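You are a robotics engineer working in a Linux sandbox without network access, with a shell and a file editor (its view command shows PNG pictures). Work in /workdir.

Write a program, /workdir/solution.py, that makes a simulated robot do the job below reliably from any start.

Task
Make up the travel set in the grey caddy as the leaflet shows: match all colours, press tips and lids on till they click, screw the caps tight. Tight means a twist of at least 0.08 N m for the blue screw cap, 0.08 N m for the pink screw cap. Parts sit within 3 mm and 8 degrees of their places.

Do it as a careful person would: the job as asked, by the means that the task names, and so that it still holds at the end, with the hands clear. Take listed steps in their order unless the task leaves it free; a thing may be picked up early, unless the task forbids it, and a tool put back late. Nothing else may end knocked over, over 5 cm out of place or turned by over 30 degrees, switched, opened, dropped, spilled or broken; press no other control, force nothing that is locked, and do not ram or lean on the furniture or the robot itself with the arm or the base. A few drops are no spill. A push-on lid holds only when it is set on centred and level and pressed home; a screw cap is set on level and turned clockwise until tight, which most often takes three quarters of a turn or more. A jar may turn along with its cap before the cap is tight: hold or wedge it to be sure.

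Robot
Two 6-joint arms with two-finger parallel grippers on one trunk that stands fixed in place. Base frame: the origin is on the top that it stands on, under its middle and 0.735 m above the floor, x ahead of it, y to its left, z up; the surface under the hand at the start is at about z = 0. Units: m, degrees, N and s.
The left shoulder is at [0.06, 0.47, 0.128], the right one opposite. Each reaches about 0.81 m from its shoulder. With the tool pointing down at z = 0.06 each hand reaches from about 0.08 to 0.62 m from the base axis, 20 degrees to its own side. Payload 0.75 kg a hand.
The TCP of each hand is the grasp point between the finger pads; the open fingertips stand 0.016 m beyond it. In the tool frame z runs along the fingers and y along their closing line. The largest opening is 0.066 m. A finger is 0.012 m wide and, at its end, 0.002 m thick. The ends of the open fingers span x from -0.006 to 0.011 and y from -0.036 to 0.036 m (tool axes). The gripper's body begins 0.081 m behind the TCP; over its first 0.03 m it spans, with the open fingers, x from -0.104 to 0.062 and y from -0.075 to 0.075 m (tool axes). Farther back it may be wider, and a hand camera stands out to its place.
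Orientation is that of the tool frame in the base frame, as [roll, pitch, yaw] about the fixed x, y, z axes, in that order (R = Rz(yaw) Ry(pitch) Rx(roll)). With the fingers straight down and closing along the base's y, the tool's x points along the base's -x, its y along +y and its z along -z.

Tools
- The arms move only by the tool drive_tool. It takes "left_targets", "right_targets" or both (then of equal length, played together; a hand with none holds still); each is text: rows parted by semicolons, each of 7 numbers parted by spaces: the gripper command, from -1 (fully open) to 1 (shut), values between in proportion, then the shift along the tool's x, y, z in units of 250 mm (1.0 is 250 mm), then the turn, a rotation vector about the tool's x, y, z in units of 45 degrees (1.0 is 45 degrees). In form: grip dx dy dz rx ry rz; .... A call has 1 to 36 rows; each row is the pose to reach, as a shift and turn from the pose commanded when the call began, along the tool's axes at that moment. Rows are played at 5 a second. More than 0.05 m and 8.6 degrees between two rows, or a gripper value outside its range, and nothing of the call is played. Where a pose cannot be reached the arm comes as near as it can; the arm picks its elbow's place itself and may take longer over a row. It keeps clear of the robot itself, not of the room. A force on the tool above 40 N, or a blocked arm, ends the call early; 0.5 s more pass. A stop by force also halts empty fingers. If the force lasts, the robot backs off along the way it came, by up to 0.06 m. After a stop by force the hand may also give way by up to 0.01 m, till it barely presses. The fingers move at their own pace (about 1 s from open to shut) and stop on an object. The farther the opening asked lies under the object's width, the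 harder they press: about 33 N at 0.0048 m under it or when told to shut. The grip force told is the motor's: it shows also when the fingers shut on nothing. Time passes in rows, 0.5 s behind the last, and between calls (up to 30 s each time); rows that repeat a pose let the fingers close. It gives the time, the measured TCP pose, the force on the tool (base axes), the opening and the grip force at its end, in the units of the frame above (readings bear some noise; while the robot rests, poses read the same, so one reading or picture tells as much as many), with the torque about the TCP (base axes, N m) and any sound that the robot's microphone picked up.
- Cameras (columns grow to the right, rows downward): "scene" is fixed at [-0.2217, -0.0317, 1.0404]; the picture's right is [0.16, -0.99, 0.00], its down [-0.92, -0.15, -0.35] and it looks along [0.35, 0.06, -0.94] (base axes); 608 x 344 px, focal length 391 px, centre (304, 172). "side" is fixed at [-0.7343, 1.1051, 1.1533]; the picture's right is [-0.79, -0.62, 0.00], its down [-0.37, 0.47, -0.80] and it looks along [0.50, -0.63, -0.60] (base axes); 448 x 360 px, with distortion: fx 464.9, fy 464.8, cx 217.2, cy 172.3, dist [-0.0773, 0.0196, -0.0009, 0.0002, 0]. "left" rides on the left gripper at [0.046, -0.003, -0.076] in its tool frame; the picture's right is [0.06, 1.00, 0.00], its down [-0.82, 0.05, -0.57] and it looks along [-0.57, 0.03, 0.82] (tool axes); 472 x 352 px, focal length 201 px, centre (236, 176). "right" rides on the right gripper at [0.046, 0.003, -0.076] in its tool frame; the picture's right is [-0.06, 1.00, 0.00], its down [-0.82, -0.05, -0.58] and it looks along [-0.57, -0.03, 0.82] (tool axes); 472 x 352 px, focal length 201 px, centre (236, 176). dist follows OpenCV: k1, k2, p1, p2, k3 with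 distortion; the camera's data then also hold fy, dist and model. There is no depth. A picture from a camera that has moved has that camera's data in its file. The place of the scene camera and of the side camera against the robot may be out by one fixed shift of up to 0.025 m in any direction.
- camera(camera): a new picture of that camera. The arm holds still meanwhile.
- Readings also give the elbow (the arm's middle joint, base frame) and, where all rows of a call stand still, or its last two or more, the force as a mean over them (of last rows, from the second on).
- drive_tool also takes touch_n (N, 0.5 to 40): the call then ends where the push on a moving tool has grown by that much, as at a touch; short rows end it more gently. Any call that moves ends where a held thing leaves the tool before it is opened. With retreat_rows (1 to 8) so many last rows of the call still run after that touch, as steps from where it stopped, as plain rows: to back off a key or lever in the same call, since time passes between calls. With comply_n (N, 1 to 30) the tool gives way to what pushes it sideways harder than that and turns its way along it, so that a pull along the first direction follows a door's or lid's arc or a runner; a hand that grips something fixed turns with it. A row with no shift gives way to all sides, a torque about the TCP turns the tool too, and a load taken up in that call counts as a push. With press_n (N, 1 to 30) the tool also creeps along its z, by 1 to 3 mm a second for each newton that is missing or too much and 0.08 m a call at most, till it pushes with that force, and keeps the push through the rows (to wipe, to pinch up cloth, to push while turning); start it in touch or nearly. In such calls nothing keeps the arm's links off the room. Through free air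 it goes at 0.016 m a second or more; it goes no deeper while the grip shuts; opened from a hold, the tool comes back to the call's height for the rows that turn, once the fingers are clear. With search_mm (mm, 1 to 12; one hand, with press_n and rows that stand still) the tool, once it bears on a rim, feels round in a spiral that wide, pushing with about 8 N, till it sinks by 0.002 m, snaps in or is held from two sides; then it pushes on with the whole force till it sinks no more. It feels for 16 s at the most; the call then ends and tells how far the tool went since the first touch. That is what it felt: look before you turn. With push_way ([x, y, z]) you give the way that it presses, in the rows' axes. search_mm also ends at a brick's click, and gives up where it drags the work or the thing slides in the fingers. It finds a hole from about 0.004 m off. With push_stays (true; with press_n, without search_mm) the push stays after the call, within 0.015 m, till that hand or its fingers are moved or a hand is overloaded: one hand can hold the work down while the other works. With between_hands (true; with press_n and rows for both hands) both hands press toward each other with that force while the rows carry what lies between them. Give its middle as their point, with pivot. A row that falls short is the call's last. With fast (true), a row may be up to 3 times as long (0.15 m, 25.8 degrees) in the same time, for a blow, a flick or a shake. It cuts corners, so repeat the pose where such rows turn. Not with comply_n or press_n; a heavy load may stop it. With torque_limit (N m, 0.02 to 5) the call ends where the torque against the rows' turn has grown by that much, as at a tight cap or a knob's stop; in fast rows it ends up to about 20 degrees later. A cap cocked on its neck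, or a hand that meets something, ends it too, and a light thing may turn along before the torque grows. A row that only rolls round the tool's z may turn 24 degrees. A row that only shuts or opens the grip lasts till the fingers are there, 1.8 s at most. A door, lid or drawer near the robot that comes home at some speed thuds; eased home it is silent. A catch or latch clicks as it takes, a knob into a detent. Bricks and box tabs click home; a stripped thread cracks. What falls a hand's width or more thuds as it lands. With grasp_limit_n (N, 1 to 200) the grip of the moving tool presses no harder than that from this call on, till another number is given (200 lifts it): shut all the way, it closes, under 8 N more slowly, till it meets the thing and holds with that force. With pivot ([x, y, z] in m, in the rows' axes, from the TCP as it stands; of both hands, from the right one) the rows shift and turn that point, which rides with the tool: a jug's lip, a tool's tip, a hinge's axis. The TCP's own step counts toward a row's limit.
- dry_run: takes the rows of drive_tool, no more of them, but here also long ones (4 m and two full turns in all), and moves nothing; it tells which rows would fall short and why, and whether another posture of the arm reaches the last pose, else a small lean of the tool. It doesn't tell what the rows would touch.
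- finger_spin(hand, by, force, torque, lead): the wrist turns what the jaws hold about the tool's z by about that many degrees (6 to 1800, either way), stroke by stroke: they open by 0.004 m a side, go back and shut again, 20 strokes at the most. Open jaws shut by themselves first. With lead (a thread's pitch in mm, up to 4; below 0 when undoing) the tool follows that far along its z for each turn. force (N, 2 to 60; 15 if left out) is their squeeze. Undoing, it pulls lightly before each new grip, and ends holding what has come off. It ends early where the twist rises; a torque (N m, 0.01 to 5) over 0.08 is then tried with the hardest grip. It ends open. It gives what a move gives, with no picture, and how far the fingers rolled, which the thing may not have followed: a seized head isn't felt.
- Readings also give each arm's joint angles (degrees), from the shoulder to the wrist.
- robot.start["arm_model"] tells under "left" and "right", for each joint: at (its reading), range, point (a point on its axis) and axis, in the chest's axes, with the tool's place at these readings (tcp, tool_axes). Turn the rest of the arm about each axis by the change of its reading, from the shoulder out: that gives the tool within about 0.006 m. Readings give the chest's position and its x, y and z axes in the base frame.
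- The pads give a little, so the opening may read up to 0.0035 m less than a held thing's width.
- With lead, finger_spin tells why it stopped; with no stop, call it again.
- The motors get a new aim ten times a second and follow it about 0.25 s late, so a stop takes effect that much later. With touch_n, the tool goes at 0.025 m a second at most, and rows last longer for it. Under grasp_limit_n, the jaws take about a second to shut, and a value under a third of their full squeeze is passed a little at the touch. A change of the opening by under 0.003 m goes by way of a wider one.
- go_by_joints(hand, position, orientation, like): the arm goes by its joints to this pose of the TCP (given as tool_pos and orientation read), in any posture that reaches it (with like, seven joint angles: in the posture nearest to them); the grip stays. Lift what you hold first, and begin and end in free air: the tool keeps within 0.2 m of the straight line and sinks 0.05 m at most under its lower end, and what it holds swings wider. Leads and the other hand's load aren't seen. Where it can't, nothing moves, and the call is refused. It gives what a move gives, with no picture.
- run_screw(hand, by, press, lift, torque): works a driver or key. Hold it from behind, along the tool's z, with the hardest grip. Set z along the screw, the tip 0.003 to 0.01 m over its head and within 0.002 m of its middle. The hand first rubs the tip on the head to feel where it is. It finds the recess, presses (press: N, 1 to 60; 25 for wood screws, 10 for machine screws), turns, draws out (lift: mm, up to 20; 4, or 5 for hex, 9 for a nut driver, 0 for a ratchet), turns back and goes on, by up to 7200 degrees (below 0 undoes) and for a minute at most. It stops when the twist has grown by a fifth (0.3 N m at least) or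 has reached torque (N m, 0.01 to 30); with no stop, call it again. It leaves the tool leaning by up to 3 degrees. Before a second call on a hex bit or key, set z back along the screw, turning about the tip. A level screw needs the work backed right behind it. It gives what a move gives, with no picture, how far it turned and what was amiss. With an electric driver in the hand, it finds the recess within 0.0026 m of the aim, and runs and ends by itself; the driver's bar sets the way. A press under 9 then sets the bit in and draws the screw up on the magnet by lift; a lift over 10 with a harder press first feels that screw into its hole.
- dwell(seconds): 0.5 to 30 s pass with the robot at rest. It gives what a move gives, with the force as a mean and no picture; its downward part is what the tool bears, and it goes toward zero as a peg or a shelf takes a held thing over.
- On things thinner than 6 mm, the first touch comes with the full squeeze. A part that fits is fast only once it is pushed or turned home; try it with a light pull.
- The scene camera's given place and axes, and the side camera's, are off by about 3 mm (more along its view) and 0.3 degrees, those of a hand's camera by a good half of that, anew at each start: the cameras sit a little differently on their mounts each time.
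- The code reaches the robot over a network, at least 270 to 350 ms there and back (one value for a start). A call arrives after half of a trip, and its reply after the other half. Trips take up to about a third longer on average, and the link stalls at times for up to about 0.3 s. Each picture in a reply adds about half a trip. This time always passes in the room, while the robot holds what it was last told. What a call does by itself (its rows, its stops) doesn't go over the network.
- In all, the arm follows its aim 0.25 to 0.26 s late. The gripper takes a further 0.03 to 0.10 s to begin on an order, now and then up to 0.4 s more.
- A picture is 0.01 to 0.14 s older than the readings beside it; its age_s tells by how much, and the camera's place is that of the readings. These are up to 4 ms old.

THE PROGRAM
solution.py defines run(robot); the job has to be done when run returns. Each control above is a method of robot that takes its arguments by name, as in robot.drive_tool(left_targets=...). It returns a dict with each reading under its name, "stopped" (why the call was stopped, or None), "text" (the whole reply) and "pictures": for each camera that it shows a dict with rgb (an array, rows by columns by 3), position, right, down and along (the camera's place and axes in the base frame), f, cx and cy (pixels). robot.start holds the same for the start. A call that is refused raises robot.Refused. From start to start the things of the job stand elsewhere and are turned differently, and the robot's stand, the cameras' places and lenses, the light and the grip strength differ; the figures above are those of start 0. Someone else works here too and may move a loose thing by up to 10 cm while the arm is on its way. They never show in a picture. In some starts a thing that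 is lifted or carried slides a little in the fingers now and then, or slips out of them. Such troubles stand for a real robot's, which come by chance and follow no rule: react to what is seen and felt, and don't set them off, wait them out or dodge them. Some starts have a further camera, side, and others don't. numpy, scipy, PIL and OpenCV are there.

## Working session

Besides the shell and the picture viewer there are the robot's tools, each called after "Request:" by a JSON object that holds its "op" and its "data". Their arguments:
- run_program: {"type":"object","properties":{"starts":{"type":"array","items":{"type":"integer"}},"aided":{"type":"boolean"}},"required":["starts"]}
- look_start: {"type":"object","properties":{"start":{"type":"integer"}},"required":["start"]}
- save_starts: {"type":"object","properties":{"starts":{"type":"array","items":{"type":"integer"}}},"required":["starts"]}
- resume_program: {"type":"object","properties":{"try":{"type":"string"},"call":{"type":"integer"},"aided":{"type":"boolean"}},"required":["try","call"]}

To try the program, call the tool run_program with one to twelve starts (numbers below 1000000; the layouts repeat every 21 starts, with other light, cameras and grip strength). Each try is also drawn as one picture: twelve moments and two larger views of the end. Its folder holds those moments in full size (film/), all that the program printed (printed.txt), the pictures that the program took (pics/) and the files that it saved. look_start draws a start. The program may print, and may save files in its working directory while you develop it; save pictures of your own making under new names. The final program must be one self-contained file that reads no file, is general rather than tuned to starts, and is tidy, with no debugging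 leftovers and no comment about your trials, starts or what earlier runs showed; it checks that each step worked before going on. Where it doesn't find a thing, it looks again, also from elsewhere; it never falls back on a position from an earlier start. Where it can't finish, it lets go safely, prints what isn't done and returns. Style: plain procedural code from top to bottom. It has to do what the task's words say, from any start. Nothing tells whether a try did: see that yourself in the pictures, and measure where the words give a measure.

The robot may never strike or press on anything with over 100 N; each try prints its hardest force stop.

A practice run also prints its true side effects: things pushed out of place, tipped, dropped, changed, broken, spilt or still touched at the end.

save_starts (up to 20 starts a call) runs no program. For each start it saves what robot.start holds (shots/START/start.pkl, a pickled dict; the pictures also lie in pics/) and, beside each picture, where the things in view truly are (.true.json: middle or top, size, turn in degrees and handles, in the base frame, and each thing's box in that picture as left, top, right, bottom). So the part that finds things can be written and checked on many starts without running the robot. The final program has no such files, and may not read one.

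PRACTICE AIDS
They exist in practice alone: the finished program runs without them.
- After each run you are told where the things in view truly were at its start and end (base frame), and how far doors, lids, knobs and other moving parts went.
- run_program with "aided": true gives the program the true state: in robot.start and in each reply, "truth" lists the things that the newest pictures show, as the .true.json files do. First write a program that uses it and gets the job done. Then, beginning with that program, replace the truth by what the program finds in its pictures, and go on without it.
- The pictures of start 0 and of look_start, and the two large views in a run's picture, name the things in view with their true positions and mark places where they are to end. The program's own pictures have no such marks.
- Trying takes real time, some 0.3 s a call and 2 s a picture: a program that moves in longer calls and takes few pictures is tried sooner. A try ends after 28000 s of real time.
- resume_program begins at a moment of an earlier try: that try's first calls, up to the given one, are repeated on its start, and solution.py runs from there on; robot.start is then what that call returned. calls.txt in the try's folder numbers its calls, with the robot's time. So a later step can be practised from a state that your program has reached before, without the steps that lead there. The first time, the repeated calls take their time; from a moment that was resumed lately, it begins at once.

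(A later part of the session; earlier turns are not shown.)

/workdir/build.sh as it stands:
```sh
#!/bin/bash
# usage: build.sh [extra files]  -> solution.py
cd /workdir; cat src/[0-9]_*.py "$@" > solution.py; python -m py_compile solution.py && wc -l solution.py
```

```bash
cd /workdir && ./build.sh dev/rec.py dev/aid.py; cp -r src /tmp/src_bak9
```

```text
2398 solution.py
```

Request:
{"op": "run_program", "data": {"starts": [20,100,101,102,103,105,106,107,108,109,110,111]}}

```text
start 20: the program ran to its end; ended at 800 s after 515 calls; force stops 0; side effects: none; picture: runs/026_start20/film.png
truly, at the start (base frame, m): travel caddy middle [0.129, -0.036, 0.014], turned -87.0 degrees; blue dropper bottle middle [-0.029, 0.086, 0.033], turned -71.0 degrees; pink dropper bottle middle [-0.014, 0.235, 0.033], turned 31.0 degrees; flat lens case middle [0.189, -0.371, 0.014], turned 65.0 degrees; pocket mirror middle [0.211, -0.266, 0.037], turned -96.0 degrees; lens applicator middle [0.205, 0.175, 0.038], turned -90.0 degrees; blue dropper tip middle [0.25, 0.069, 0.012], turned 55.0 degrees; blue screw cap middle [0.151, 0.257, 0.024], turned 64.0 degrees; pink dropper tip middle [0.215, 0.147, 0.02], turned -83.0 degrees; pink screw cap middle [0.23, 0.253, 0.024], turned 139.0 degrees; white press lid middle [-0.002, -0.08, 0.006], turned 13.0 degrees; green press lid middle [0.173, -0.245, 0.014], turned 150.0 degrees; travel set leaflet middle [0.389, -0.015, 0.133], turned -93.0 degrees; second travel set parts board middle [0.145, -0.259, 0.011], turned -96.0 degrees; first travel set parts board middle [0.14, 0.175, 0.01], turned -90.0 degrees
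truly, at the end (base frame, m): travel caddy middle [0.128, -0.032, 0.014], turned -88.0 degrees; blue dropper bottle middle [0.15, 0.024, 0.041], turned 91.0 degrees; pink dropper bottle middle [0.151, -0.03, 0.041], turned -88.0 degrees; flat lens case middle [0.101, -0.004, 0.031], turned -88.0 degrees; pocket mirror middle [0.156, -0.084, 0.039], turned -88.0 degrees; lens applicator middle [0.105, -0.084, 0.038], turned 21.0 degrees; blue dropper tip middle [0.15, 0.024, 0.079], turned -180.0 degrees; blue screw cap middle [0.15, 0.024, 0.079], turned 116.0 degrees; pink dropper tip middle [0.151, -0.03, 0.079], turned 106.0 degrees; pink screw cap middle [0.151, -0.03, 0.079], turned -83.0 degrees; white press lid middle [0.101, 0.014, 0.037], turned 57.0 degrees; green press lid middle [0.102, -0.022, 0.038], turned 132.0 degrees; second travel set parts board middle [0.146, -0.259, 0.011], turned -96.0 degrees; first travel set parts board middle [0.139, 0.176, 0.01], turned -90.0 degrees; travel set leaflet middle [0.389, -0.015, 0.133], turned -93.0 degrees
The travel set is made up.

start 100: the program ran to its end; ended at 1419 s after 882 calls; force stops 0; side effects: none; picture: runs/026_start100/film.png
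truly, at the start (base frame, m): travel caddy middle [0.158, -0.056, 0.014], turned -89.0 degrees; blue dropper bottle middle [0.179, 0.135, 0.041], turned 178.0 degrees; pink dropper bottle middle [0.223, 0.059, 0.033], turned 175.0 degrees; flat lens case middle [0.02, -0.262, 0.014], turned -50.0 degrees; pocket mirror middle [0.206, -0.245, 0.037], turned -90.0 degrees; lens applicator middle [0.205, 0.175, 0.038], turned -90.0 degrees; blue screw cap middle [0.125, 0.311, 0.016], turned 107.0 degrees; pink dropper tip middle [0.218, 0.23, 0.02], turned -139.0 degrees; pink screw cap middle [0.067, 0.197, 0.024], turned -40.0 degrees; white press lid middle [0.101, -0.266, 0.014], turned -52.0 degrees; green press lid middle [0.196, -0.339, 0.011], turned -132.0 degrees; second travel set parts board middle [0.14, -0.245, 0.011], turned -90.0 degrees
truly, at the end (base frame, m): travel caddy middle [0.159, -0.054, 0.014], turned -89.0 degrees; blue dropper bottle middle [0.182, 0.003, 0.041], turned -2.0 degrees; pink dropper bottle middle [0.183, -0.051, 0.041], turned -91.0 degrees; flat lens case middle [0.132, -0.025, 0.031], turned -89.0 degrees; pocket mirror middle [0.185, -0.105, 0.039], turned -88.0 degrees; lens applicator middle [0.136, -0.106, 0.038], turned 59.0 degrees; blue screw cap middle [0.182, 0.003, 0.079], turned 10.0 degrees; pink dropper tip middle [0.183, -0.051, 0.079], turned 69.0 degrees; pink screw cap middle [0.183, -0.051, 0.079], turned 55.0 degrees; white press lid middle [0.132, -0.007, 0.037], turned -27.0 degrees; green press lid middle [0.133, -0.043, 0.037], turned -85.0 degrees; second travel set parts board middle [0.14, -0.245, 0.011], turned -90.0 degrees; first travel set parts board middle [0.14, 0.176, 0.01], turned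 -90.0 degrees; travel set leaflet middle [0.371, -0.01, 0.133], turned -90.0 degrees
blue bottle: the left arm was stopped: stopped in row 8 (left hand): the held thing left the tool; the commanded pose is now the measured one
blue bottle: the blue bottle is not to be seen
case: the case is not where it was
case: the caddy is not where it was
applicator: the applicator is not to be seen
applicator: the applicator is not to be seen
The travel set is made up.

start 101: the program ran to its end; ended at 848 s after 544 calls; force stops 0; side effects: none; picture: runs/026_start101/film.png
truly, at the start (base frame, m): travel caddy middle [0.151, -0.042, 0.014], turned -90.0 degrees; blue dropper bottle middle [-0.009, 0.279, 0.013], turned -75.0 degrees; pink dropper bottle middle [0.226, 0.389, 0.033], turned 116.0 degrees; flat lens case middle [0.021, -0.156, 0.013], turned 122.0 degrees; pocket mirror middle [0.206, -0.245, 0.037], turned -90.0 degrees; lens applicator middle [0.205, 0.175, 0.038], turned -90.0 degrees; blue dropper tip middle [0.18, 0.059, 0.006], turned 117.0 degrees; blue screw cap middle [0.031, 0.317, 0.016], turned 159.0 degrees; pink dropper tip middle [0.142, 0.32, 0.012], turned -63.0 degrees; pink screw cap middle [0.002, 0.166, 0.016], turned -119.0 degrees; white press lid middle [0.094, -0.338, 0.011], turned -166.0 degrees; green press lid middle [0.204, -0.303, 0.014], turned -62.0 degrees; travel set leaflet middle [0.387, 0.016, 0.133], turned -89.0 degrees; first travel set parts board middle [0.14, 0.175, 0.01], turned -90.0 degrees; second travel set parts board middle [0.14, -0.245, 0.011], turned -90.0 degrees
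truly, at the end (base frame, m): travel caddy middle [0.153, -0.034, 0.014], turned -94.0 degrees; blue dropper bottle middle [0.18, 0.02, 0.041], turned -94.0 degrees; pink dropper bottle middle [0.177, -0.034, 0.041], turned 173.0 degrees; flat lens case middle [0.129, -0.004, 0.031], turned -94.0 degrees; pocket mirror middle [0.175, -0.089, 0.039], turned -93.0 degrees; lens applicator middle [0.125, -0.084, 0.038], turned -11.0 degrees; blue dropper tip middle [0.18, 0.02, 0.079], turned -138.0 degrees; blue screw cap middle [0.131, 0.064, 0.011], turned -95.0 degrees; pink dropper tip middle [0.177, -0.034, 0.079], turned 63.0 degrees; pink screw cap middle [0.177, -0.034, 0.079], turned 42.0 degrees; white press lid middle [0.13, 0.014, 0.037], turned 15.0 degrees; green press lid middle [0.127, -0.022, 0.037], turned 59.0 degrees; second travel set parts board middle [0.14, -0.245, 0.011], turned -90.0 degrees; first travel set parts board middle [0.139, 0.175, 0.01], turned -90.0 degrees; travel set leaflet middle [0.387, 0.016, 0.133], turned -89.0 degrees
blue cap: the blue cap is not where it was
blue cap: the left arm was stopped: stopped in row 13 (left hand): the held thing left the tool; the commanded pose is now the measured one
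blue cap: no hand can take the blue cap
blue cap: no hand can take the blue cap
blue cap: no hand can take the blue cap
blue cap: no hand can take the blue cap
blue cap: no hand can take the blue cap
blue cap: no hand can take the blue cap
blue cap: no hand can take the blue cap
blue cap: no hand can take the blue cap
blue cap: no hand can take the blue cap
blue cap: no hand can take the blue cap
blue cap: no hand can take the blue cap
blue cap: no hand can take the blue cap
Not done: blue cap

start 102: the program ran to its end; ended at 872 s after 551 calls; force stops 0; side effects: none; picture: runs/026_start102/film.png
truly, at the start (base frame, m): travel caddy middle [0.136, -0.046, 0.014], turned -88.0 degrees; blue dropper bottle middle [-0.041, 0.072, 0.033], turned -75.0 degrees; pink dropper bottle middle [0.055, 0.231, 0.041], turned -55.0 degrees; flat lens case middle [0.018, -0.202, 0.009], turned 103.0 degrees; pocket mirror middle [0.21, -0.253, 0.037], turned -91.0 degrees; lens applicator middle [0.205, 0.175, 0.038], turned -90.0 degrees; blue dropper tip middle [0.22, -0.039, 0.012], turned -156.0 degrees; blue screw cap middle [-0.047, 0.207, 0.016], turned -152.0 degrees; pink dropper tip middle [0.269, 0.1, 0.007], turned -66.0 degrees; pink screw cap middle [0.105, 0.23, 0.024], turned 169.0 degrees; white press lid middle [0.156, -0.269, 0.014], turned -106.0 degrees; green press lid middle [0.237, -0.115, 0.006], turned 86.0 degrees; travel set leaflet middle [0.382, -0.035, 0.133], turned -88.0 degrees; first travel set parts board middle [0.14, 0.175, 0.01], turned -90.0 degrees; second travel set parts board middle [0.144, -0.251, 0.011], turned -91.0 degrees
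truly, at the end (base frame, m): travel caddy middle [0.138, -0.042, 0.014], turned -88.0 degrees; blue dropper bottle middle [0.16, 0.015, 0.041], turned -178.0 degrees; pink dropper bottle middle [0.162, -0.039, 0.041], turned -1.0 degrees; flat lens case middle [0.111, -0.014, 0.031], turned -88.0 degrees; pocket mirror middle [0.165, -0.093, 0.039], turned -88.0 degrees; lens applicator middle [0.116, -0.095, 0.038], turned -18.0 degrees; blue dropper tip middle [0.16, 0.015, 0.079], turned 56.0 degrees; blue screw cap middle [0.16, 0.015, 0.079], turned 45.0 degrees; pink dropper tip middle [0.162, -0.039, 0.079], turned 39.0 degrees; pink screw cap middle [0.162, -0.039, 0.079], turned -1.0 degrees; white press lid middle [0.111, 0.004, 0.037], turned -86.0 degrees; green press lid middle [0.112, -0.032, 0.037], turned -2.0 degrees; second travel set parts board middle [0.143, -0.251, 0.011], turned -91.0 degrees; first travel set parts board middle [0.14, 0.175, 0.01], turned -90.0 degrees; travel set leaflet middle [0.382, -0.035, 0.133], turned -88.0 degrees
blue bottle: things near the blue bottle have moved
The travel set is made up.

start 103: the program ran to its end; ended at 942 s after 587 calls; force stops 0; side effects: none; picture: runs/026_start103/film.png
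truly, at the start (base frame, m): travel caddy middle [0.138, -0.053, 0.014], turned -91.0 degrees; blue dropper bottle middle [0.035, 0.131, 0.041], turned 77.0 degrees; pink dropper bottle middle [0.227, -0.099, 0.033], turned 150.0 degrees; flat lens case middle [0.048, -0.253, 0.019], turned 5.0 degrees; pocket mirror middle [0.206, -0.245, 0.037], turned -90.0 degrees; lens applicator middle [0.197, 0.167, 0.038], turned -93.0 degrees; blue dropper tip middle [-0.002, 0.244, 0.012], turned -144.0 degrees; blue screw cap middle [0.136, 0.297, 0.011], turned -1.0 degrees; pink dropper tip middle [0.116, 0.14, 0.02], turned -2.0 degrees; pink screw cap middle [0.133, 0.055, 0.011], turned -4.0 degrees; white press lid middle [0.038, -0.151, 0.01], turned -25.0 degrees; green press lid middle [0.16, -0.214, 0.014], turned -96.0 degrees; travel set leaflet middle [0.392, 0.029, 0.133], turned -86.0 degrees; first travel set parts board middle [0.132, 0.17, 0.01], turned -93.0 degrees; second travel set parts board middle [0.14, -0.245, 0.011], turned -90.0 degrees
truly, at the end (base frame, m): travel caddy middle [0.14, -0.054, 0.014], turned -91.0 degrees; blue dropper bottle middle [0.166, 0.002, 0.041], turned 178.0 degrees; pink dropper bottle middle [0.164, -0.052, 0.041], turned 86.0 degrees; flat lens case middle [0.115, -0.024, 0.031], turned -91.0 degrees; pocket mirror middle [0.165, -0.107, 0.039], turned -91.0 degrees; lens applicator middle [0.116, -0.105, 0.038], turned -151.0 degrees; blue dropper tip middle [0.166, 0.002, 0.079], turned -72.0 degrees; blue screw cap middle [0.166, 0.002, 0.079], turned 160.0 degrees; pink dropper tip middle [0.164, -0.052, 0.079], turned 158.0 degrees; pink screw cap middle [0.164, -0.052, 0.079], turned -43.0 degrees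; white press lid middle [0.115, -0.006, 0.037], turned -73.0 degrees; green press lid middle [0.115, -0.042, 0.037], turned -86.0 degrees; second travel set parts board middle [0.139, -0.245, 0.011], turned -90.0 degrees; first travel set parts board middle [0.131, 0.172, 0.01], turned -92.0 degrees; travel set leaflet middle [0.392, 0.029, 0.133], turned -86.0 degrees
pink cap: the seat of the pink cap does not show
pink cap: the pink cap lies otherwise than it seemed
applicator: the caddy is not where it was
The travel set is made up.

start 105: the program ran to its end; ended at 813 s after 528 calls; force stops 0; side effects: none; picture: runs/026_start105/film.png
truly, at the start (base frame, m): travel caddy middle [0.13, -0.046, 0.014], turned -90.0 degrees; blue dropper bottle middle [0.154, 0.168, 0.041], turned -92.0 degrees; pink dropper bottle middle [0.218, 0.138, 0.041], turned -52.0 degrees; flat lens case middle [0.088, -0.326, 0.017], turned -17.0 degrees; pocket mirror middle [0.206, -0.245, 0.037], turned -90.0 degrees; lens applicator middle [0.191, 0.175, 0.038], turned -83.0 degrees; blue dropper tip middle [0.008, 0.262, 0.012], turned -26.0 degrees; blue screw cap middle [0.242, -0.016, 0.016], turned 165.0 degrees; pink dropper tip middle [0.233, 0.184, 0.012], turned 163.0 degrees; pink screw cap middle [0.226, 0.383, 0.016], turned 120.0 degrees; white press lid middle [0.153, -0.167, 0.014], turned -131.0 degrees; green press lid middle [-0.004, -0.104, 0.006], turned 149.0 degrees; travel set leaflet middle [0.391, -0.043, 0.133], turned -85.0 degrees; first travel set parts board middle [0.126, 0.167, 0.01], turned -83.0 degrees; second travel set parts board middle [0.14, -0.245, 0.011], turned -90.0 degrees
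truly, at the end (base frame, m): travel caddy middle [0.132, -0.044, 0.014], turned -90.0 degrees; blue dropper bottle middle [0.156, 0.012, 0.041], turned 180.0 degrees; pink dropper bottle middle [0.156, -0.042, 0.041], turned -91.0 degrees; flat lens case middle [0.106, -0.016, 0.031], turned -90.0 degrees; pocket mirror middle [0.157, -0.097, 0.039], turned -90.0 degrees; lens applicator middle [0.107, -0.097, 0.038], turned -97.0 degrees; blue dropper tip middle [0.156, 0.012, 0.079], turned -135.0 degrees; blue screw cap middle [0.156, 0.012, 0.079], turned -69.0 degrees; pink dropper tip middle [0.156, -0.042, 0.079], turned -170.0 degrees; pink screw cap middle [0.156, -0.042, 0.079], turned -171.0 degrees; white press lid middle [0.106, 0.002, 0.037], turned 102.0 degrees; green press lid middle [0.106, -0.034, 0.037], turned -128.0 degrees; second travel set parts board middle [0.139, -0.245, 0.011], turned -90.0 degrees; first travel set parts board middle [0.125, 0.168, 0.01], turned -83.0 degrees; travel set leaflet middle [0.391, -0.043, 0.133], turned -85.0 degrees
The travel set is made up.

start 106: the program ran to its end; ended at 907 s after 583 calls; force stops 0; side effects: none; picture: runs/026_start106/film.png
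truly, at the start (base frame, m): travel caddy middle [0.14, -0.04, 0.014], turned -90.0 degrees; blue dropper bottle middle [0.23, 0.122, 0.041], turned 161.0 degrees; pink dropper bottle middle [-0.036, 0.183, 0.033], turned -28.0 degrees; flat lens case middle [0.023, -0.208, 0.012], turned -138.0 degrees; pocket mirror middle [0.214, -0.271, 0.037], turned -79.0 degrees; lens applicator middle [0.205, 0.175, 0.038], turned -90.0 degrees; blue dropper tip middle [0.168, 0.222, 0.02], turned -150.0 degrees; blue screw cap middle [0.173, 0.102, 0.024], turned 53.0 degrees; pink dropper tip middle [0.05, 0.331, 0.012], turned 135.0 degrees; pink screw cap middle [0.211, 0.254, 0.024], turned -35.0 degrees; white press lid middle [-0.004, -0.35, 0.006], turned 178.0 degrees; green press lid middle [0.237, 0.002, 0.006], turned 152.0 degrees; travel set leaflet middle [0.382, -0.03, 0.133], turned -91.0 degrees; first travel set parts board middle [0.14, 0.175, 0.01], turned -90.0 degrees; second travel set parts board middle [0.149, -0.284, 0.011], turned -79.0 degrees
truly, at the end (base frame, m): travel caddy middle [0.142, -0.038, 0.014], turned -91.0 degrees; blue dropper bottle middle [0.167, 0.017, 0.041], turned 89.0 degrees; pink dropper bottle middle [0.166, -0.037, 0.041], turned 87.0 degrees; flat lens case middle [0.116, -0.009, 0.031], turned -91.0 degrees; pocket mirror middle [0.166, -0.092, 0.039], turned -90.0 degrees; lens applicator middle [0.116, -0.089, 0.038], turned -145.0 degrees; blue dropper tip middle [0.174, 0.057, 0.007], turned 108.0 degrees; blue screw cap middle [0.172, 0.105, 0.024], turned 54.0 degrees; pink dropper tip middle [0.166, -0.037, 0.079], turned -6.0 degrees; pink screw cap middle [0.166, -0.037, 0.079], turned 133.0 degrees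; white press lid middle [0.117, 0.009, 0.037], turned 100.0 degrees; green press lid middle [0.116, -0.027, 0.037], turned -63.0 degrees; second travel set parts board middle [0.149, -0.284, 0.011], turned -79.0 degrees; first travel set parts board middle [0.139, 0.176, 0.01], turned -89.0 degrees; travel set leaflet middle [0.382, -0.03, 0.133], turned -91.0 degrees
blue tip: the blue tip is not where it was
blue tip: no hand can take the blue tip
blue tip: no hand can take the blue tip
blue tip: no hand can take the blue tip
blue tip: no hand can take the blue tip
blue tip: no hand can take the blue tip
blue tip: no hand can take the blue tip
blue tip: no hand can take the blue tip
blue tip: no hand can take the blue tip
blue tip: no hand can take the blue tip
blue tip: the fingers do not get round the blue tip
blue tip: the blue tip lies otherwise than it seemed
blue tip: the blue tip lies otherwise than it seemed
blue tip: the blue tip lies otherwise than it seemed
Not done: blue tip, blue cap

start 107: the program ran to its end; ended at 822 s after 522 calls; force stops 0; side effects: none; picture: runs/026_start107/film.png
truly, at the start (base frame, m): travel caddy middle [0.137, -0.044, 0.014], turned -84.0 degrees; blue dropper bottle middle [0.137, 0.098, 0.041], turned 47.0 degrees; pink dropper bottle middle [0.043, 0.226, 0.041], turned 75.0 degrees; flat lens case middle [0.256, -0.341, 0.009], turned -110.0 degrees; pocket mirror middle [0.206, -0.245, 0.037], turned -90.0 degrees; lens applicator middle [0.205, 0.175, 0.038], turned -90.0 degrees; blue dropper tip middle [0.23, -0.038, 0.012], turned -80.0 degrees; blue screw cap middle [0.223, 0.237, 0.024], turned 46.0 degrees; pink dropper tip middle [0.231, -0.083, 0.012], turned -170.0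 degrees; pink screw cap middle [0.118, 0.209, 0.024], turned 149.0 degrees; white press lid middle [-0.011, -0.106, 0.006], turned -77.0 degrees; green press lid middle [-0.031, -0.173, 0.006], turned 129.0 degrees; travel set leaflet middle [0.359, -0.035, 0.133], turned -90.0 degrees; first travel set parts board middle [0.14, 0.175, 0.01], turned -90.0 degrees; second travel set parts board middle [0.14, -0.245, 0.011], turned -90.0 degrees
truly, at the end (base frame, m): travel caddy middle [0.138, -0.038, 0.014], turned -86.0 degrees; blue dropper bottle middle [0.158, 0.02, 0.041], turned -177.0 degrees; pink dropper bottle middle [0.161, -0.034, 0.041], turned 93.0 degrees; flat lens case middle [0.11, -0.011, 0.031], turned -86.0 degrees; pocket mirror middle [0.167, -0.088, 0.039], turned -86.0 degrees; lens applicator middle [0.117, -0.091, 0.038], turned 37.0 degrees; blue dropper tip middle [0.158, 0.02, 0.079], turned -140.0 degrees; blue screw cap middle [0.158, 0.02, 0.079], turned -34.0 degrees; pink dropper tip middle [0.161, -0.034, 0.079], turned -163.0 degrees; pink screw cap middle [0.161, -0.034, 0.079], turned 173.0 degrees; white press lid middle [0.109, 0.007, 0.037], turned 87.0 degrees; green press lid middle [0.112, -0.029, 0.037], turned -136.0 degrees; second travel set parts board middle [0.14, -0.245, 0.011], turned -90.0 degrees; first travel set parts board middle [0.139, 0.176, 0.01], turned -90.0 degrees; travel set leaflet middle [0.359, -0.035, 0.133], turned -90.0 degrees
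The travel set is made up.

start 108: the program ran to its end; ended at 892 s after 549 calls; force stops 0; side effects: none; picture: runs/026_start108/film.png
truly, at the start (base frame, m): travel caddy middle [0.188, -0.048, 0.014], turned 102.0 degrees; blue dropper bottle middle [0.309, 0.238, 0.033], turned -150.0 degrees; pink dropper bottle middle [0.205, 0.135, 0.041], turned -153.0 degrees; flat lens case middle [0.015, -0.224, 0.013], turned 31.0 degrees; pocket mirror middle [0.206, -0.245, 0.037], turned -90.0 degrees; lens applicator middle [0.205, 0.175, 0.038], turned -90.0 degrees; blue dropper tip middle [0.168, 0.286, 0.012], turned 87.0 degrees; blue screw cap middle [0.086, 0.336, 0.016], turned 75.0 degrees; pink dropper tip middle [0.218, 0.296, 0.012], turned -39.0 degrees; pink screw cap middle [0.061, 0.242, 0.024], turned 101.0 degrees; white press lid middle [0.378, -0.32, 0.006], turned 58.0 degrees; green press lid middle [0.112, -0.189, 0.014], turned 116.0 degrees; travel set leaflet middle [0.37, -0.04, 0.133], turned -90.0 degrees; first travel set parts board middle [0.14, 0.175, 0.01], turned -90.0 degrees; second travel set parts board middle [0.14, -0.245, 0.011], turned -90.0 degrees
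truly, at the end (base frame, m): travel caddy middle [0.187, -0.044, 0.014], turned 100.0 degrees; blue dropper bottle middle [0.174, -0.104, 0.041], turned -80.0 degrees; pink dropper bottle middle [0.164, -0.051, 0.041], turned 98.0 degrees; flat lens case middle [0.217, -0.068, 0.031], turned 100.0 degrees; pocket mirror middle [0.152, 0.002, 0.039], turned 101.0 degrees; lens applicator middle [0.201, 0.012, 0.038], turned -30.0 degrees; blue dropper tip middle [0.174, -0.104, 0.079], turned 175.0 degrees; blue screw cap middle [0.174, -0.104, 0.079], turned -123.0 degrees; pink dropper tip middle [0.164, -0.051, 0.079], turned 14.0 degrees; pink screw cap middle [0.164, -0.051, 0.079], turned 152.0 degrees; white press lid middle [0.22, -0.085, 0.037], turned -180.0 degrees; green press lid middle [0.214, -0.05, 0.037], turned -48.0 degrees; second travel set parts board middle [0.139, -0.245, 0.011], turned -90.0 degrees; first travel set parts board middle [0.139, 0.176, 0.01], turned -90.0 degrees; travel set leaflet middle [0.37, -0.04, 0.133], turned -90.0 degrees
case: the case is not where it was
The travel set is made up.

start 109: the program ran to its end; ended at 823 s after 560 calls; force stops 0; side effects: none; picture: runs/026_start109/film.png
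truly, at the start (base frame, m): travel caddy middle [0.123, -0.036, 0.014], turned -98.0 degrees; blue dropper bottle middle [0.243, 0.325, 0.013], turned -85.0 degrees; pink dropper bottle middle [0.175, 0.115, 0.041], turned -7.0 degrees; flat lens case middle [0.241, -0.191, 0.017], turned 82.0 degrees; pocket mirror middle [0.212, -0.267, 0.037], turned -91.0 degrees; lens applicator middle [0.205, 0.175, 0.038], turned -90.0 degrees; blue dropper tip middle [0.022, 0.258, 0.012], turned -127.0 degrees; blue screw cap middle [0.165, 0.366, 0.016], turned 27.0 degrees; pink dropper tip middle [0.02, -0.127, 0.012], turned 38.0 degrees; pink screw cap middle [0.153, 0.202, 0.024], turned 31.0 degrees; white press lid middle [0.077, -0.2, 0.014], turned 109.0 degrees; green press lid middle [0.066, -0.328, 0.014], turned 149.0 degrees; travel set leaflet middle [0.387, -0.044, 0.133], turned -88.0 degrees; first travel set parts board middle [0.14, 0.175, 0.01], turned -90.0 degrees; second travel set parts board middle [0.146, -0.266, 0.011], turned -91.0 degrees
truly, at the end (base frame, m): travel caddy middle [0.127, -0.027, 0.014], turned -97.0 degrees; blue dropper bottle middle [0.157, 0.026, 0.041], turned 173.0 degrees; pink dropper bottle middle [0.151, -0.027, 0.041], turned -9.0 degrees; flat lens case middle [0.104, 0.005, 0.031], turned -96.0 degrees; pocket mirror middle [0.148, -0.082, 0.039], turned -96.0 degrees; lens applicator middle [0.097, -0.076, 0.038], turned -176.0 degrees; blue dropper tip middle [0.157, 0.026, 0.079], turned 114.0 degrees; blue screw cap middle [0.157, 0.026, 0.079], turned -141.0 degrees; pink dropper tip middle [0.151, -0.027, 0.079], turned 93.0 degrees; pink screw cap middle [0.151, -0.027, 0.079], turned -30.0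 degrees; white press lid middle [0.106, 0.023, 0.037], turned 37.0 degrees; green press lid middle [0.102, -0.013, 0.037], turned 51.0 degrees; second travel set parts board middle [0.145, -0.266, 0.011], turned -91.0 degrees; first travel set parts board middle [0.139, 0.176, 0.01], turned -90.0 degrees; travel set leaflet middle [0.387, -0.044, 0.133], turned -88.0 degrees
The travel set is made up.

start 110: the program ran to its end; ended at 925 s after 588 calls; force stops 0; side effects: none; picture: runs/026_start110/film.png
truly, at the start (base frame, m): travel caddy middle [0.15, -0.051, 0.014], turned -90.0 degrees; blue dropper bottle middle [-0.055, 0.095, 0.033], turned 166.0 degrees; pink dropper bottle middle [0.094, 0.333, 0.033], turned -19.0 degrees; flat lens case middle [0.165, -0.343, 0.015], turned -28.0 degrees; pocket mirror middle [0.215, -0.249, 0.037], turned -89.0 degrees; lens applicator middle [0.205, 0.175, 0.038], turned -90.0 degrees; blue dropper tip middle [0.235, 0.042, 0.006], turned 9.0 degrees; blue screw cap middle [0.184, 0.056, 0.011], turned -179.0 degrees; pink dropper tip middle [0.239, 0.145, 0.02], turned -19.0 degrees; pink screw cap middle [0.22, 0.238, 0.024], turned -142.0 degrees; white press lid middle [0.246, -0.025, 0.006], turned 162.0 degrees; green press lid middle [-0.052, -0.241, 0.006], turned -61.0 degrees; travel set leaflet middle [0.391, -0.017, 0.133], turned -93.0 degrees; second travel set parts board middle [0.149, -0.249, 0.011], turned -89.0 degrees; first travel set parts board middle [0.14, 0.175, 0.01], turned -90.0 degrees
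truly, at the end (base frame, m): travel caddy middle [0.15, -0.048, 0.014], turned -90.0 degrees; blue dropper bottle middle [0.174, 0.008, 0.041], turned -3.0 degrees; pink dropper bottle middle [0.174, -0.045, 0.041], turned 90.0 degrees; flat lens case middle [0.124, -0.019, 0.031], turned -90.0 degrees; pocket mirror middle [0.176, -0.1, 0.039], turned -89.0 degrees; lens applicator middle [0.126, -0.1, 0.038], turned -157.0 degrees; blue dropper tip middle [0.174, 0.008, 0.079], turned -67.0 degrees; blue screw cap middle [0.174, 0.008, 0.079], turned -140.0 degrees; pink dropper tip middle [0.174, -0.045, 0.079], turned 123.0 degrees; pink screw cap middle [0.174, -0.045, 0.079], turned -32.0 degrees; white press lid middle [0.124, -0.001, 0.037], turned -100.0 degrees; green press lid middle [0.124, -0.037, 0.037], turned -102.0 degrees; second travel set parts board middle [0.148, -0.25, 0.011], turned -89.0 degrees; first travel set parts board middle [0.14, 0.176, 0.01], turned -90.0 degrees; travel set leaflet middle [0.391, -0.017, 0.133], turned -93.0 degrees
The travel set is made up.

start 111: the program ran to its end; ended at 955 s after 638 calls; force stops 0; side effects: none; picture: runs/026_start111/film.png
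truly, at the start (base frame, m): travel caddy middle [0.14, 0.06, 0.014], turned -90.0 degrees; blue dropper bottle middle [0.048, 0.239, 0.021], turned 0.0 degrees; pink dropper bottle middle [-0.028, 0.335, 0.013], turned 180.0 degrees; flat lens case middle [0.128, -0.303, 0.013], turned 43.0 degrees; pocket mirror middle [0.206, -0.197, 0.037], turned -97.0 degrees; lens applicator middle [0.187, 0.287, 0.038], turned -99.0 degrees; blue screw cap middle [0.221, 0.36, 0.024], turned 179.0 degrees; pink dropper tip middle [0.287, 0.303, 0.012], turned -147.0 degrees; pink screw cap middle [0.1, 0.339, 0.024], turned -133.0 degrees; white press lid middle [0.141, -0.105, 0.014], turned 31.0 degrees; green press lid middle [0.147, -0.162, 0.014], turned 144.0 degrees; first travel set parts board middle [0.123, 0.298, 0.01], turned -99.0 degrees; travel set leaflet middle [0.377, 0.057, 0.133], turned -91.0 degrees; second travel set parts board middle [0.14, -0.189, 0.011], turned -97.0 degrees
truly, at the end (base frame, m): travel caddy middle [0.143, 0.066, 0.014], turned -89.0 degrees; blue dropper bottle middle [0.165, 0.123, 0.041], turned 91.0 degrees; pink dropper bottle middle [0.166, 0.069, 0.041], turned 1.0 degrees; flat lens case middle [0.116, 0.094, 0.031], turned -89.0 degrees; pocket mirror middle [0.17, 0.014, 0.039], turned -88.0 degrees; lens applicator middle [0.12, 0.014, 0.038], turned -149.0 degrees; blue screw cap middle [0.165, 0.123, 0.079], turned 128.0 degrees; pink screw cap middle [0.166, 0.069, 0.079], turned -65.0 degrees; white press lid middle [0.116, 0.112, 0.037], turned 20.0 degrees; green press lid middle [0.117, 0.076, 0.037], turned 26.0 degrees; first travel set parts board middle [0.122, 0.299, 0.01], turned -99.0 degrees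; second travel set parts board middle [0.14, -0.189, 0.011], turned -97.0 degrees; travel set leaflet middle [0.377, 0.057, 0.133], turned -91.0 degrees
case: the case is not where it was
applicator: the left arm was stopped: stopped in row 9 (left hand): the held thing left the tool; the commanded pose is now the measured one
The travel set is made up.
```

```bash
cd /workdir && for s in 101 106; do f=runs/026_start$s/dbg.txt; echo == $s; grep "TROUBLE\|PLAN blue \(tip\|cap\)\|found blue \(tip\|cap\)\|hunt\|MOVED\|thud\|SLID" $f | sed 's/opening.*turn=/t=/' | cut -c1-190 | head -24; done; grep "real" runs/026*/dbg.txt | cut -c1-100
```

```text
== 101
[48 67] found blue cap loose ([31.9 315.3 16.1] 0.06 0.92 0.83)
[48 67] found blue tip loose ([180.3 57.7 7.0] 104.08 0.70 0.76)
[61 115]   SLID 0.87 86.26 [-0.9 -0.4 -2.8 -0.2 0.2 -0.0]
[105 178] PLAN blue tip cost=8.63 hand=left slant=1.88 spin=0.00 t=4.71 stop=[328.5 362.0 9.4 104.0] (0 8 4 14.50) from [180.3 57.7 7.0] 104.08
[128 218] PLAN blue tip cost=4.23 hand=left slant=1.26 spin=0.00 t=5.76 (0 17 2 11) from [339.7 359.6 6.8] 104.07
[181 297] PLAN blue cap cost=0.29 hand=left slant=-0.21 spin=0.00 t=5.50 (0 21 8 23) from [32.5 318.4 15.0] 0.12
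[185 303] TROUBLE blue cap the blue cap is not where it was
[278 446]   hunt blue cap [31.9 317.4 15.4] ([-57.8 325.5 14.4] 0.98 0.83 40.97 1)
[281 449]   hunt blue cap [-57.8 325.5 14.4] ([-58.1 326.3 13.5] 0.76 0.83 55.16 2)
[281 449] PLAN blue cap cost=0.12 hand=left slant=0.21 spin=3.67 t=1.05 (0 21 8 23) from [-58.1 326.3 13.5] 0.07
[293 469] TROUBLE blue cap the left arm was stopped: stopped in row 13 (left hand): the held thing left the tool; the commanded pose is now the measured one
[298 474]   hunt blue cap [179.0 13.6 44.2] ([129.6 61.1 10.4] 1.00 0.86 34.90 1)
[301 478]   hunt blue cap [129.6 61.1 10.4] ([131.3 60.2 13.7] 0.89 0.90 79.17 2)
[301 478] PLAN blue cap None None from [131.3 60.2 13.7] 90.03
[301 478] TROUBLE blue cap no hand can take the blue cap
[304 482]   hunt blue cap [131.3 60.2 11.4] ([132.0 61.0 17.1] 0.60 0.95 30.20 1)
[307 487]   hunt blue cap [131.3 60.2 11.4] ([131.3 60.7 13.7] 0.78 0.97 91.67 2)
[307 487] PLAN blue cap None None from [131.3 60.7 13.7] 90.03
[307 487] TROUBLE blue cap no hand can take the blue cap
[310 491]   hunt blue cap [131.3 60.7 11.4] ([131.8 60.9 9.5] 0.96 0.89 45.25 1)
[313 495]   hunt blue cap [131.3 60.7 11.4] ([131.3 60.6 12.5] 0.84 0.89 98.29 2)
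[313 495] PLAN blue cap None None from [131.3 60.6 12.5] 90.00
[313 495] TROUBLE blue cap no hand can take the blue cap
[316 499]   hunt blue cap [131.3 60.6 11.4] ([128.4 60.6 9.7] 1.00 0.99 46.22 1)
== 106
[48 68] found blue cap loose ([174.5 102.2 23.3] 0.13 0.98 0.66)
[48 68] found blue tip loose ([169.8 222.5 21.1] 0.03 0.85 0.52)
[109 181] PLAN blue tip cost=0.03 hand=left slant=0.00 spin=0.00 t=4.71 (0 15.50 3 11) from [169.8 222.5 21.1] 0.03
[113 188] TROUBLE blue tip the blue tip is not where it was
[148 238]   hunt blue tip [170.1 222.1 20.0] ([95.8 228.3 13.9] 0.73 0.60 23.28 1)
[151 243]   hunt blue tip [95.8 228.3 13.9] ([96.7 227.6 15.0] 0.76 0.64 52.42 2)
[151 243] PLAN blue tip cost=4.22 hand=left slant=1.26 spin=0.00 t=4.19 (0 17 2 11) from [96.7 227.6 15.0] 104.04
[206 327]   hunt blue tip [171.5 28.7 40.2] ([175.0 51.3 6.7] 0.66 0.94 24.41 1)
[209 332]   hunt blue tip [175.0 51.3 6.7] ([175.0 51.3 6.7] 0.66 0.94 24.40 1)
[212 336]   hunt blue tip [175.0 51.3 6.7] ([175.2 51.3 7.1] 0.71 0.96 53.64 2)
[212 336] PLAN blue tip None None from [175.2 51.3 7.1] 104.01
[212 336] TROUBLE blue tip no hand can take the blue tip
[215 340]   hunt blue tip [175.2 51.3 6.5] ([176.4 51.3 9.2] 0.44 0.93 16.85 1)
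[218 344]   hunt blue tip [175.2 51.3 6.5] ([175.0 50.9 7.1] 0.73 0.93 54.58 2)
[218 344] PLAN blue tip None None from [175.0 50.9 7.1] 104.02
[218 344] TROUBLE blue tip no hand can take the blue tip
[221 348]   hunt blue tip [175.0 50.9 6.5] ([173.8 51.3 6.0] 0.66 0.87 22.84 1)
[224 352]   hunt blue tip [175.0 50.9 6.5] ([173.8 51.3 6.0] 0.66 0.87 22.84 1)
[227 357]   hunt blue tip [175.0 50.9 6.5] ([175.2 51.4 7.3] 0.72 0.91 51.48 2)
[227 357] PLAN blue tip None None from [175.2 51.4 7.3] 104.02
[227 357] TROUBLE blue tip no hand can take the blue tip
[230 361]   hunt blue tip [175.2 51.4 6.5] ([175.0 50.8 6.5] 0.78 0.97 28.04 1)
[233 365]   hunt blue tip [175.2 51.4 6.5] ([175.1 51.6 7.3] 0.74 0.85 51.74 2)
[233 365] PLAN blue tip None None from [175.1 51.6 7.3] 104.04
runs/026_start100/dbg.txt:[882 1419] real 1952 cpu 124
runs/026_start101/dbg.txt:[544 848] real 1331 cpu 100
runs/026_start102/dbg.txt:[551 872] real 1346 cpu 72
runs/026_start103/dbg.txt:[587 942] real 1462 cpu 100
runs/026_start105/dbg.txt:[528 813] real 1333 cpu 79
runs/026_start106/dbg.txt:[583 907] real 1397 cpu 99
runs/026_start107/dbg.txt:[522 821] real 1299 cpu 60
runs/026_start108/dbg.txt:[549 892] real 1390 cpu 64
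runs/026_start109/dbg.txt:[560 823] real 1388 cpu 74
runs/026_start110/dbg.txt:[588 925] real 1453 cpu 96
runs/026_start111/dbg.txt:[638 955] real 1512 cpu 89
runs/026_start20/dbg.txt:[515 799] real 1248 cpu 64
```

```bash
cd /workdir && awk -F'[][ ]' '$2>=151 && $2<=206' runs/026_start106/dbg.txt | cut -c1-170 | head -60; cat t61.py | head -20; python t61.py - 026_start106:206 026_start106:212 026_start101:298 026_start101:301
```

```text
[151 243]   review pink cap 0.98 71.53 [0.4 0.4 -2.1]
[151 243]   review applicator 0.93 15.66 [1.1 -3.1 0.0]
[151 243]   hunt blue tip [95.8 228.3 13.9] ([96.7 227.6 15.0] 0.76 0.64 52.42 2)
[151 243] ==  blue tip loose
[151 243] PLAN blue tip cost=4.22 hand=left slant=1.26 spin=0.00 opening=0.03 release=0.02 turn=4.19 (0 17 2 11) from [96.7 227.6 15.0] 104.04
[153 252]   review blue tip 0.91 44.13 [0.4 -0.0 0.2]
[153 252]   review pink cap 1.00 17.20 [0.8 0.6 -0.1]
[153 252]   review applicator 0.38 2.58 [2.0 0.9 0.1]
[155 254]   loose blue tip 0.90 48.63 [-0.1 0.1 0.0 0.2 0.1 -0.6] tilt 103.96
[157 256]   loose blue tip 0.81 98.92 [0.1 -0.1 -0.1 -0.0 0.1 0.1] tilt 103.90
[158 259]     trim [1.0 1.7 1.2] [-0.1 -0.1 0.0]
[159 260]     trim [-0.6 0.9 -1.5] [0.3 -0.2 -0.3]
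[160 261]     trim [-0.6 -0.5 1.0] [-0.1 0.3 -0.2]
[162 262]   loose blue tip 0.77 150.46 [-0.0 0.1 0.2 -0.0 -0.1 0.1] tilt 103.97
[163 264]   gripped 9.20
[163 264]   hold [-0.9 -0.0 1.5 0.2 0.0 0.1]
[164 264]   held blue tip 0.08 5.91 [0.1 -0.2 0.0 0.0 -0.0 -0.0]
[167 271]   held blue tip 0.12 8.11 [-0.3 0.4 -0.0 -0.0 -0.0 -0.0]
[167 271]   caddy False 0.79 163.74 [-0.9 0.1 0.0 0.1 0.1 -0.1]
[167 271]   host blue bottle 0.68 36.46 [-0.2 0.2 -0.0 -0.8 -0.1 -0.0]
[167 271]   way [0.2 -1.0 0.0] [0.2 -1.0 -0.0]
[169 273]   held blue tip 0.12 8.19 [-0.3 0.0 -0.0 0.0 0.0 -0.0]
[169 273]   caddy False 0.77 183.48 [0.2 0.3 -0.1 0.0 -0.1 0.1]
[169 273]   host blue bottle 0.76 56.95 [-0.3 0.2 -0.1 -0.6 -0.1 0.1]
[169 273]     trim [-1.1 -0.1 -1.1] [-0.2 0.2 0.1]
[170 275]     trim [-1.0 1.1 0.8] [0.2 0.0 -0.2]
[171 276]     trim [-0.5 0.6 0.7] [0.0 -0.2 -0.2]
[172 277]     trim [-0.2 -0.8 1.0] [-0.4 -0.1 -0.1]
[173 279]   hover [-1.6 0.4 3.4 0.5 12.8 -0.0]
[174 280]   dip [-1.8 1.1 1.9 0.7 12.4 -0.5] 8.20
[175 282]   slide [1.4 2.8 2.3 0.2 12.8 0.3] 4.50
[176 284]   straight [1.7 2.7 2.2 0.3 -0.7 -0.2] 7.80
[177 286]   sink [1.8 2.4 2.2 -0.0 -1.1 -0.2] 9.30
[180 289]   held blue tip 0.19 13.46 [-0.1 0.1 -0.0 -0.0 0.0 -0.0]
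[180 289]   caddy False 0.59 127.04 [0.6 2.5 0.6 0.3 -0.7 -0.1]
[180 289]   host blue bottle 0.69 48.98 [-0.0 -0.1 -0.1 -0.5 -1.0 -0.1]
[180 289]     trim [-0.2 0.8 0.2] [0.4 -1.3 -0.9]
[181 291]     trim [-0.1 -0.7 -0.5] [-0.0 -0.3 0.0]
[181 291]   hover [-2.0 0.5 4.5 -0.2 13.2 -0.0]
[182 293]   dip [-2.2 0.9 2.9 0.4 12.2 -0.5] 7.80
[183 295]   slide [1.9 2.2 0.7 0.2 12.8 0.2] 3.20
[184 297]   straight [1.5 2.9 0.3 0.7 -0.5 -0.3] 1.00
[185 298]   sink [1.0 2.1 0.4 -0.2 -0.9 -0.1] 8.90
[188 301]   held blue tip 0.18 11.95 [-0.2 -0.1 -0.0 0.0 0.0 -0.0]
[188 301]   caddy False 0.70 165.31 [-0.3 -2.4 0.1 0.2 -0.1 -0.1]
[188 301]   host blue bottle 0.75 55.82 [-0.2 0.1 0.0 -0.1 -0.6 0.1]
[188 301]     trim [1.4 -4.1 -2.2] [-0.1 0.6 0.2]
[189 303]     trim [1.1 0.6 -2.5] [0.6 0.2 0.6]
[190 305]     trim [0.4 1.1 -1.9] [0.2 -0.3 -0.1]
[190 305]   EARLY 4.86 6.10
[193 308]   held blue tip 0.26 18.16 [0.2 -0.7 0.0 0.0 0.0 -0.2]
[193 308]   caddy False 0.81 162.98 [-1.0 -1.4 -0.4 0.2 0.3 -0.3]
[193 308]   host blue bottle 0.86 59.90 [-0.1 0.1 0.0 -0.3 -0.4 0.5]
[193 308]     trim [0.4 -0.4 0.3] [-0.5 1.0 0.2]
[193 308]   hover [-2.1 -0.0 3.7 1.1 12.7 -0.1]
[194 310]   dip [-3.3 -0.5 -0.4 0.5 12.6 -0.8] 7.10
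[195 312]   slide [0.6 1.3 -2.6 0.6 13.0 0.1] 1.50
[196 314]   straight [0.9 2.8 -2.8 1.0 -0.4 0.1] 0.70
[197 316]   sink [0.9 1.3 -3.2 -0.0 -0.5 -0.1] 6.60
[198 317]   press 7.00 [1.2 3.8 -3.7 0.3 -1.6 -1.5] 15.70
import sys;sys.path.insert(0,'dev')
from snap import *
import solution as S
from solution import *
S.dbg=lambda *a:0
# t61.py name run:call ... : whole pictures with the believed edges of name
name=sys.argv[1];ims=[]
for a in sys.argv[2:]:
    run,c=a.split(':');v=at(S,run,int(c));im=np.ascontiguousarray(v["raw"][...,::-1].copy())
    if name!='-':
        for p in edges_in_view(name,place[name],v,all_but(name))[1]: cv2.circle(im,(int(round(p[0])),int(round(p[1]))),1,(255,0,0),-1)
    cv2.putText(im,a[-10:],(4,16),0,0.5,(0,255,255),2);ims.append(im)
sheet(ims,3)
```

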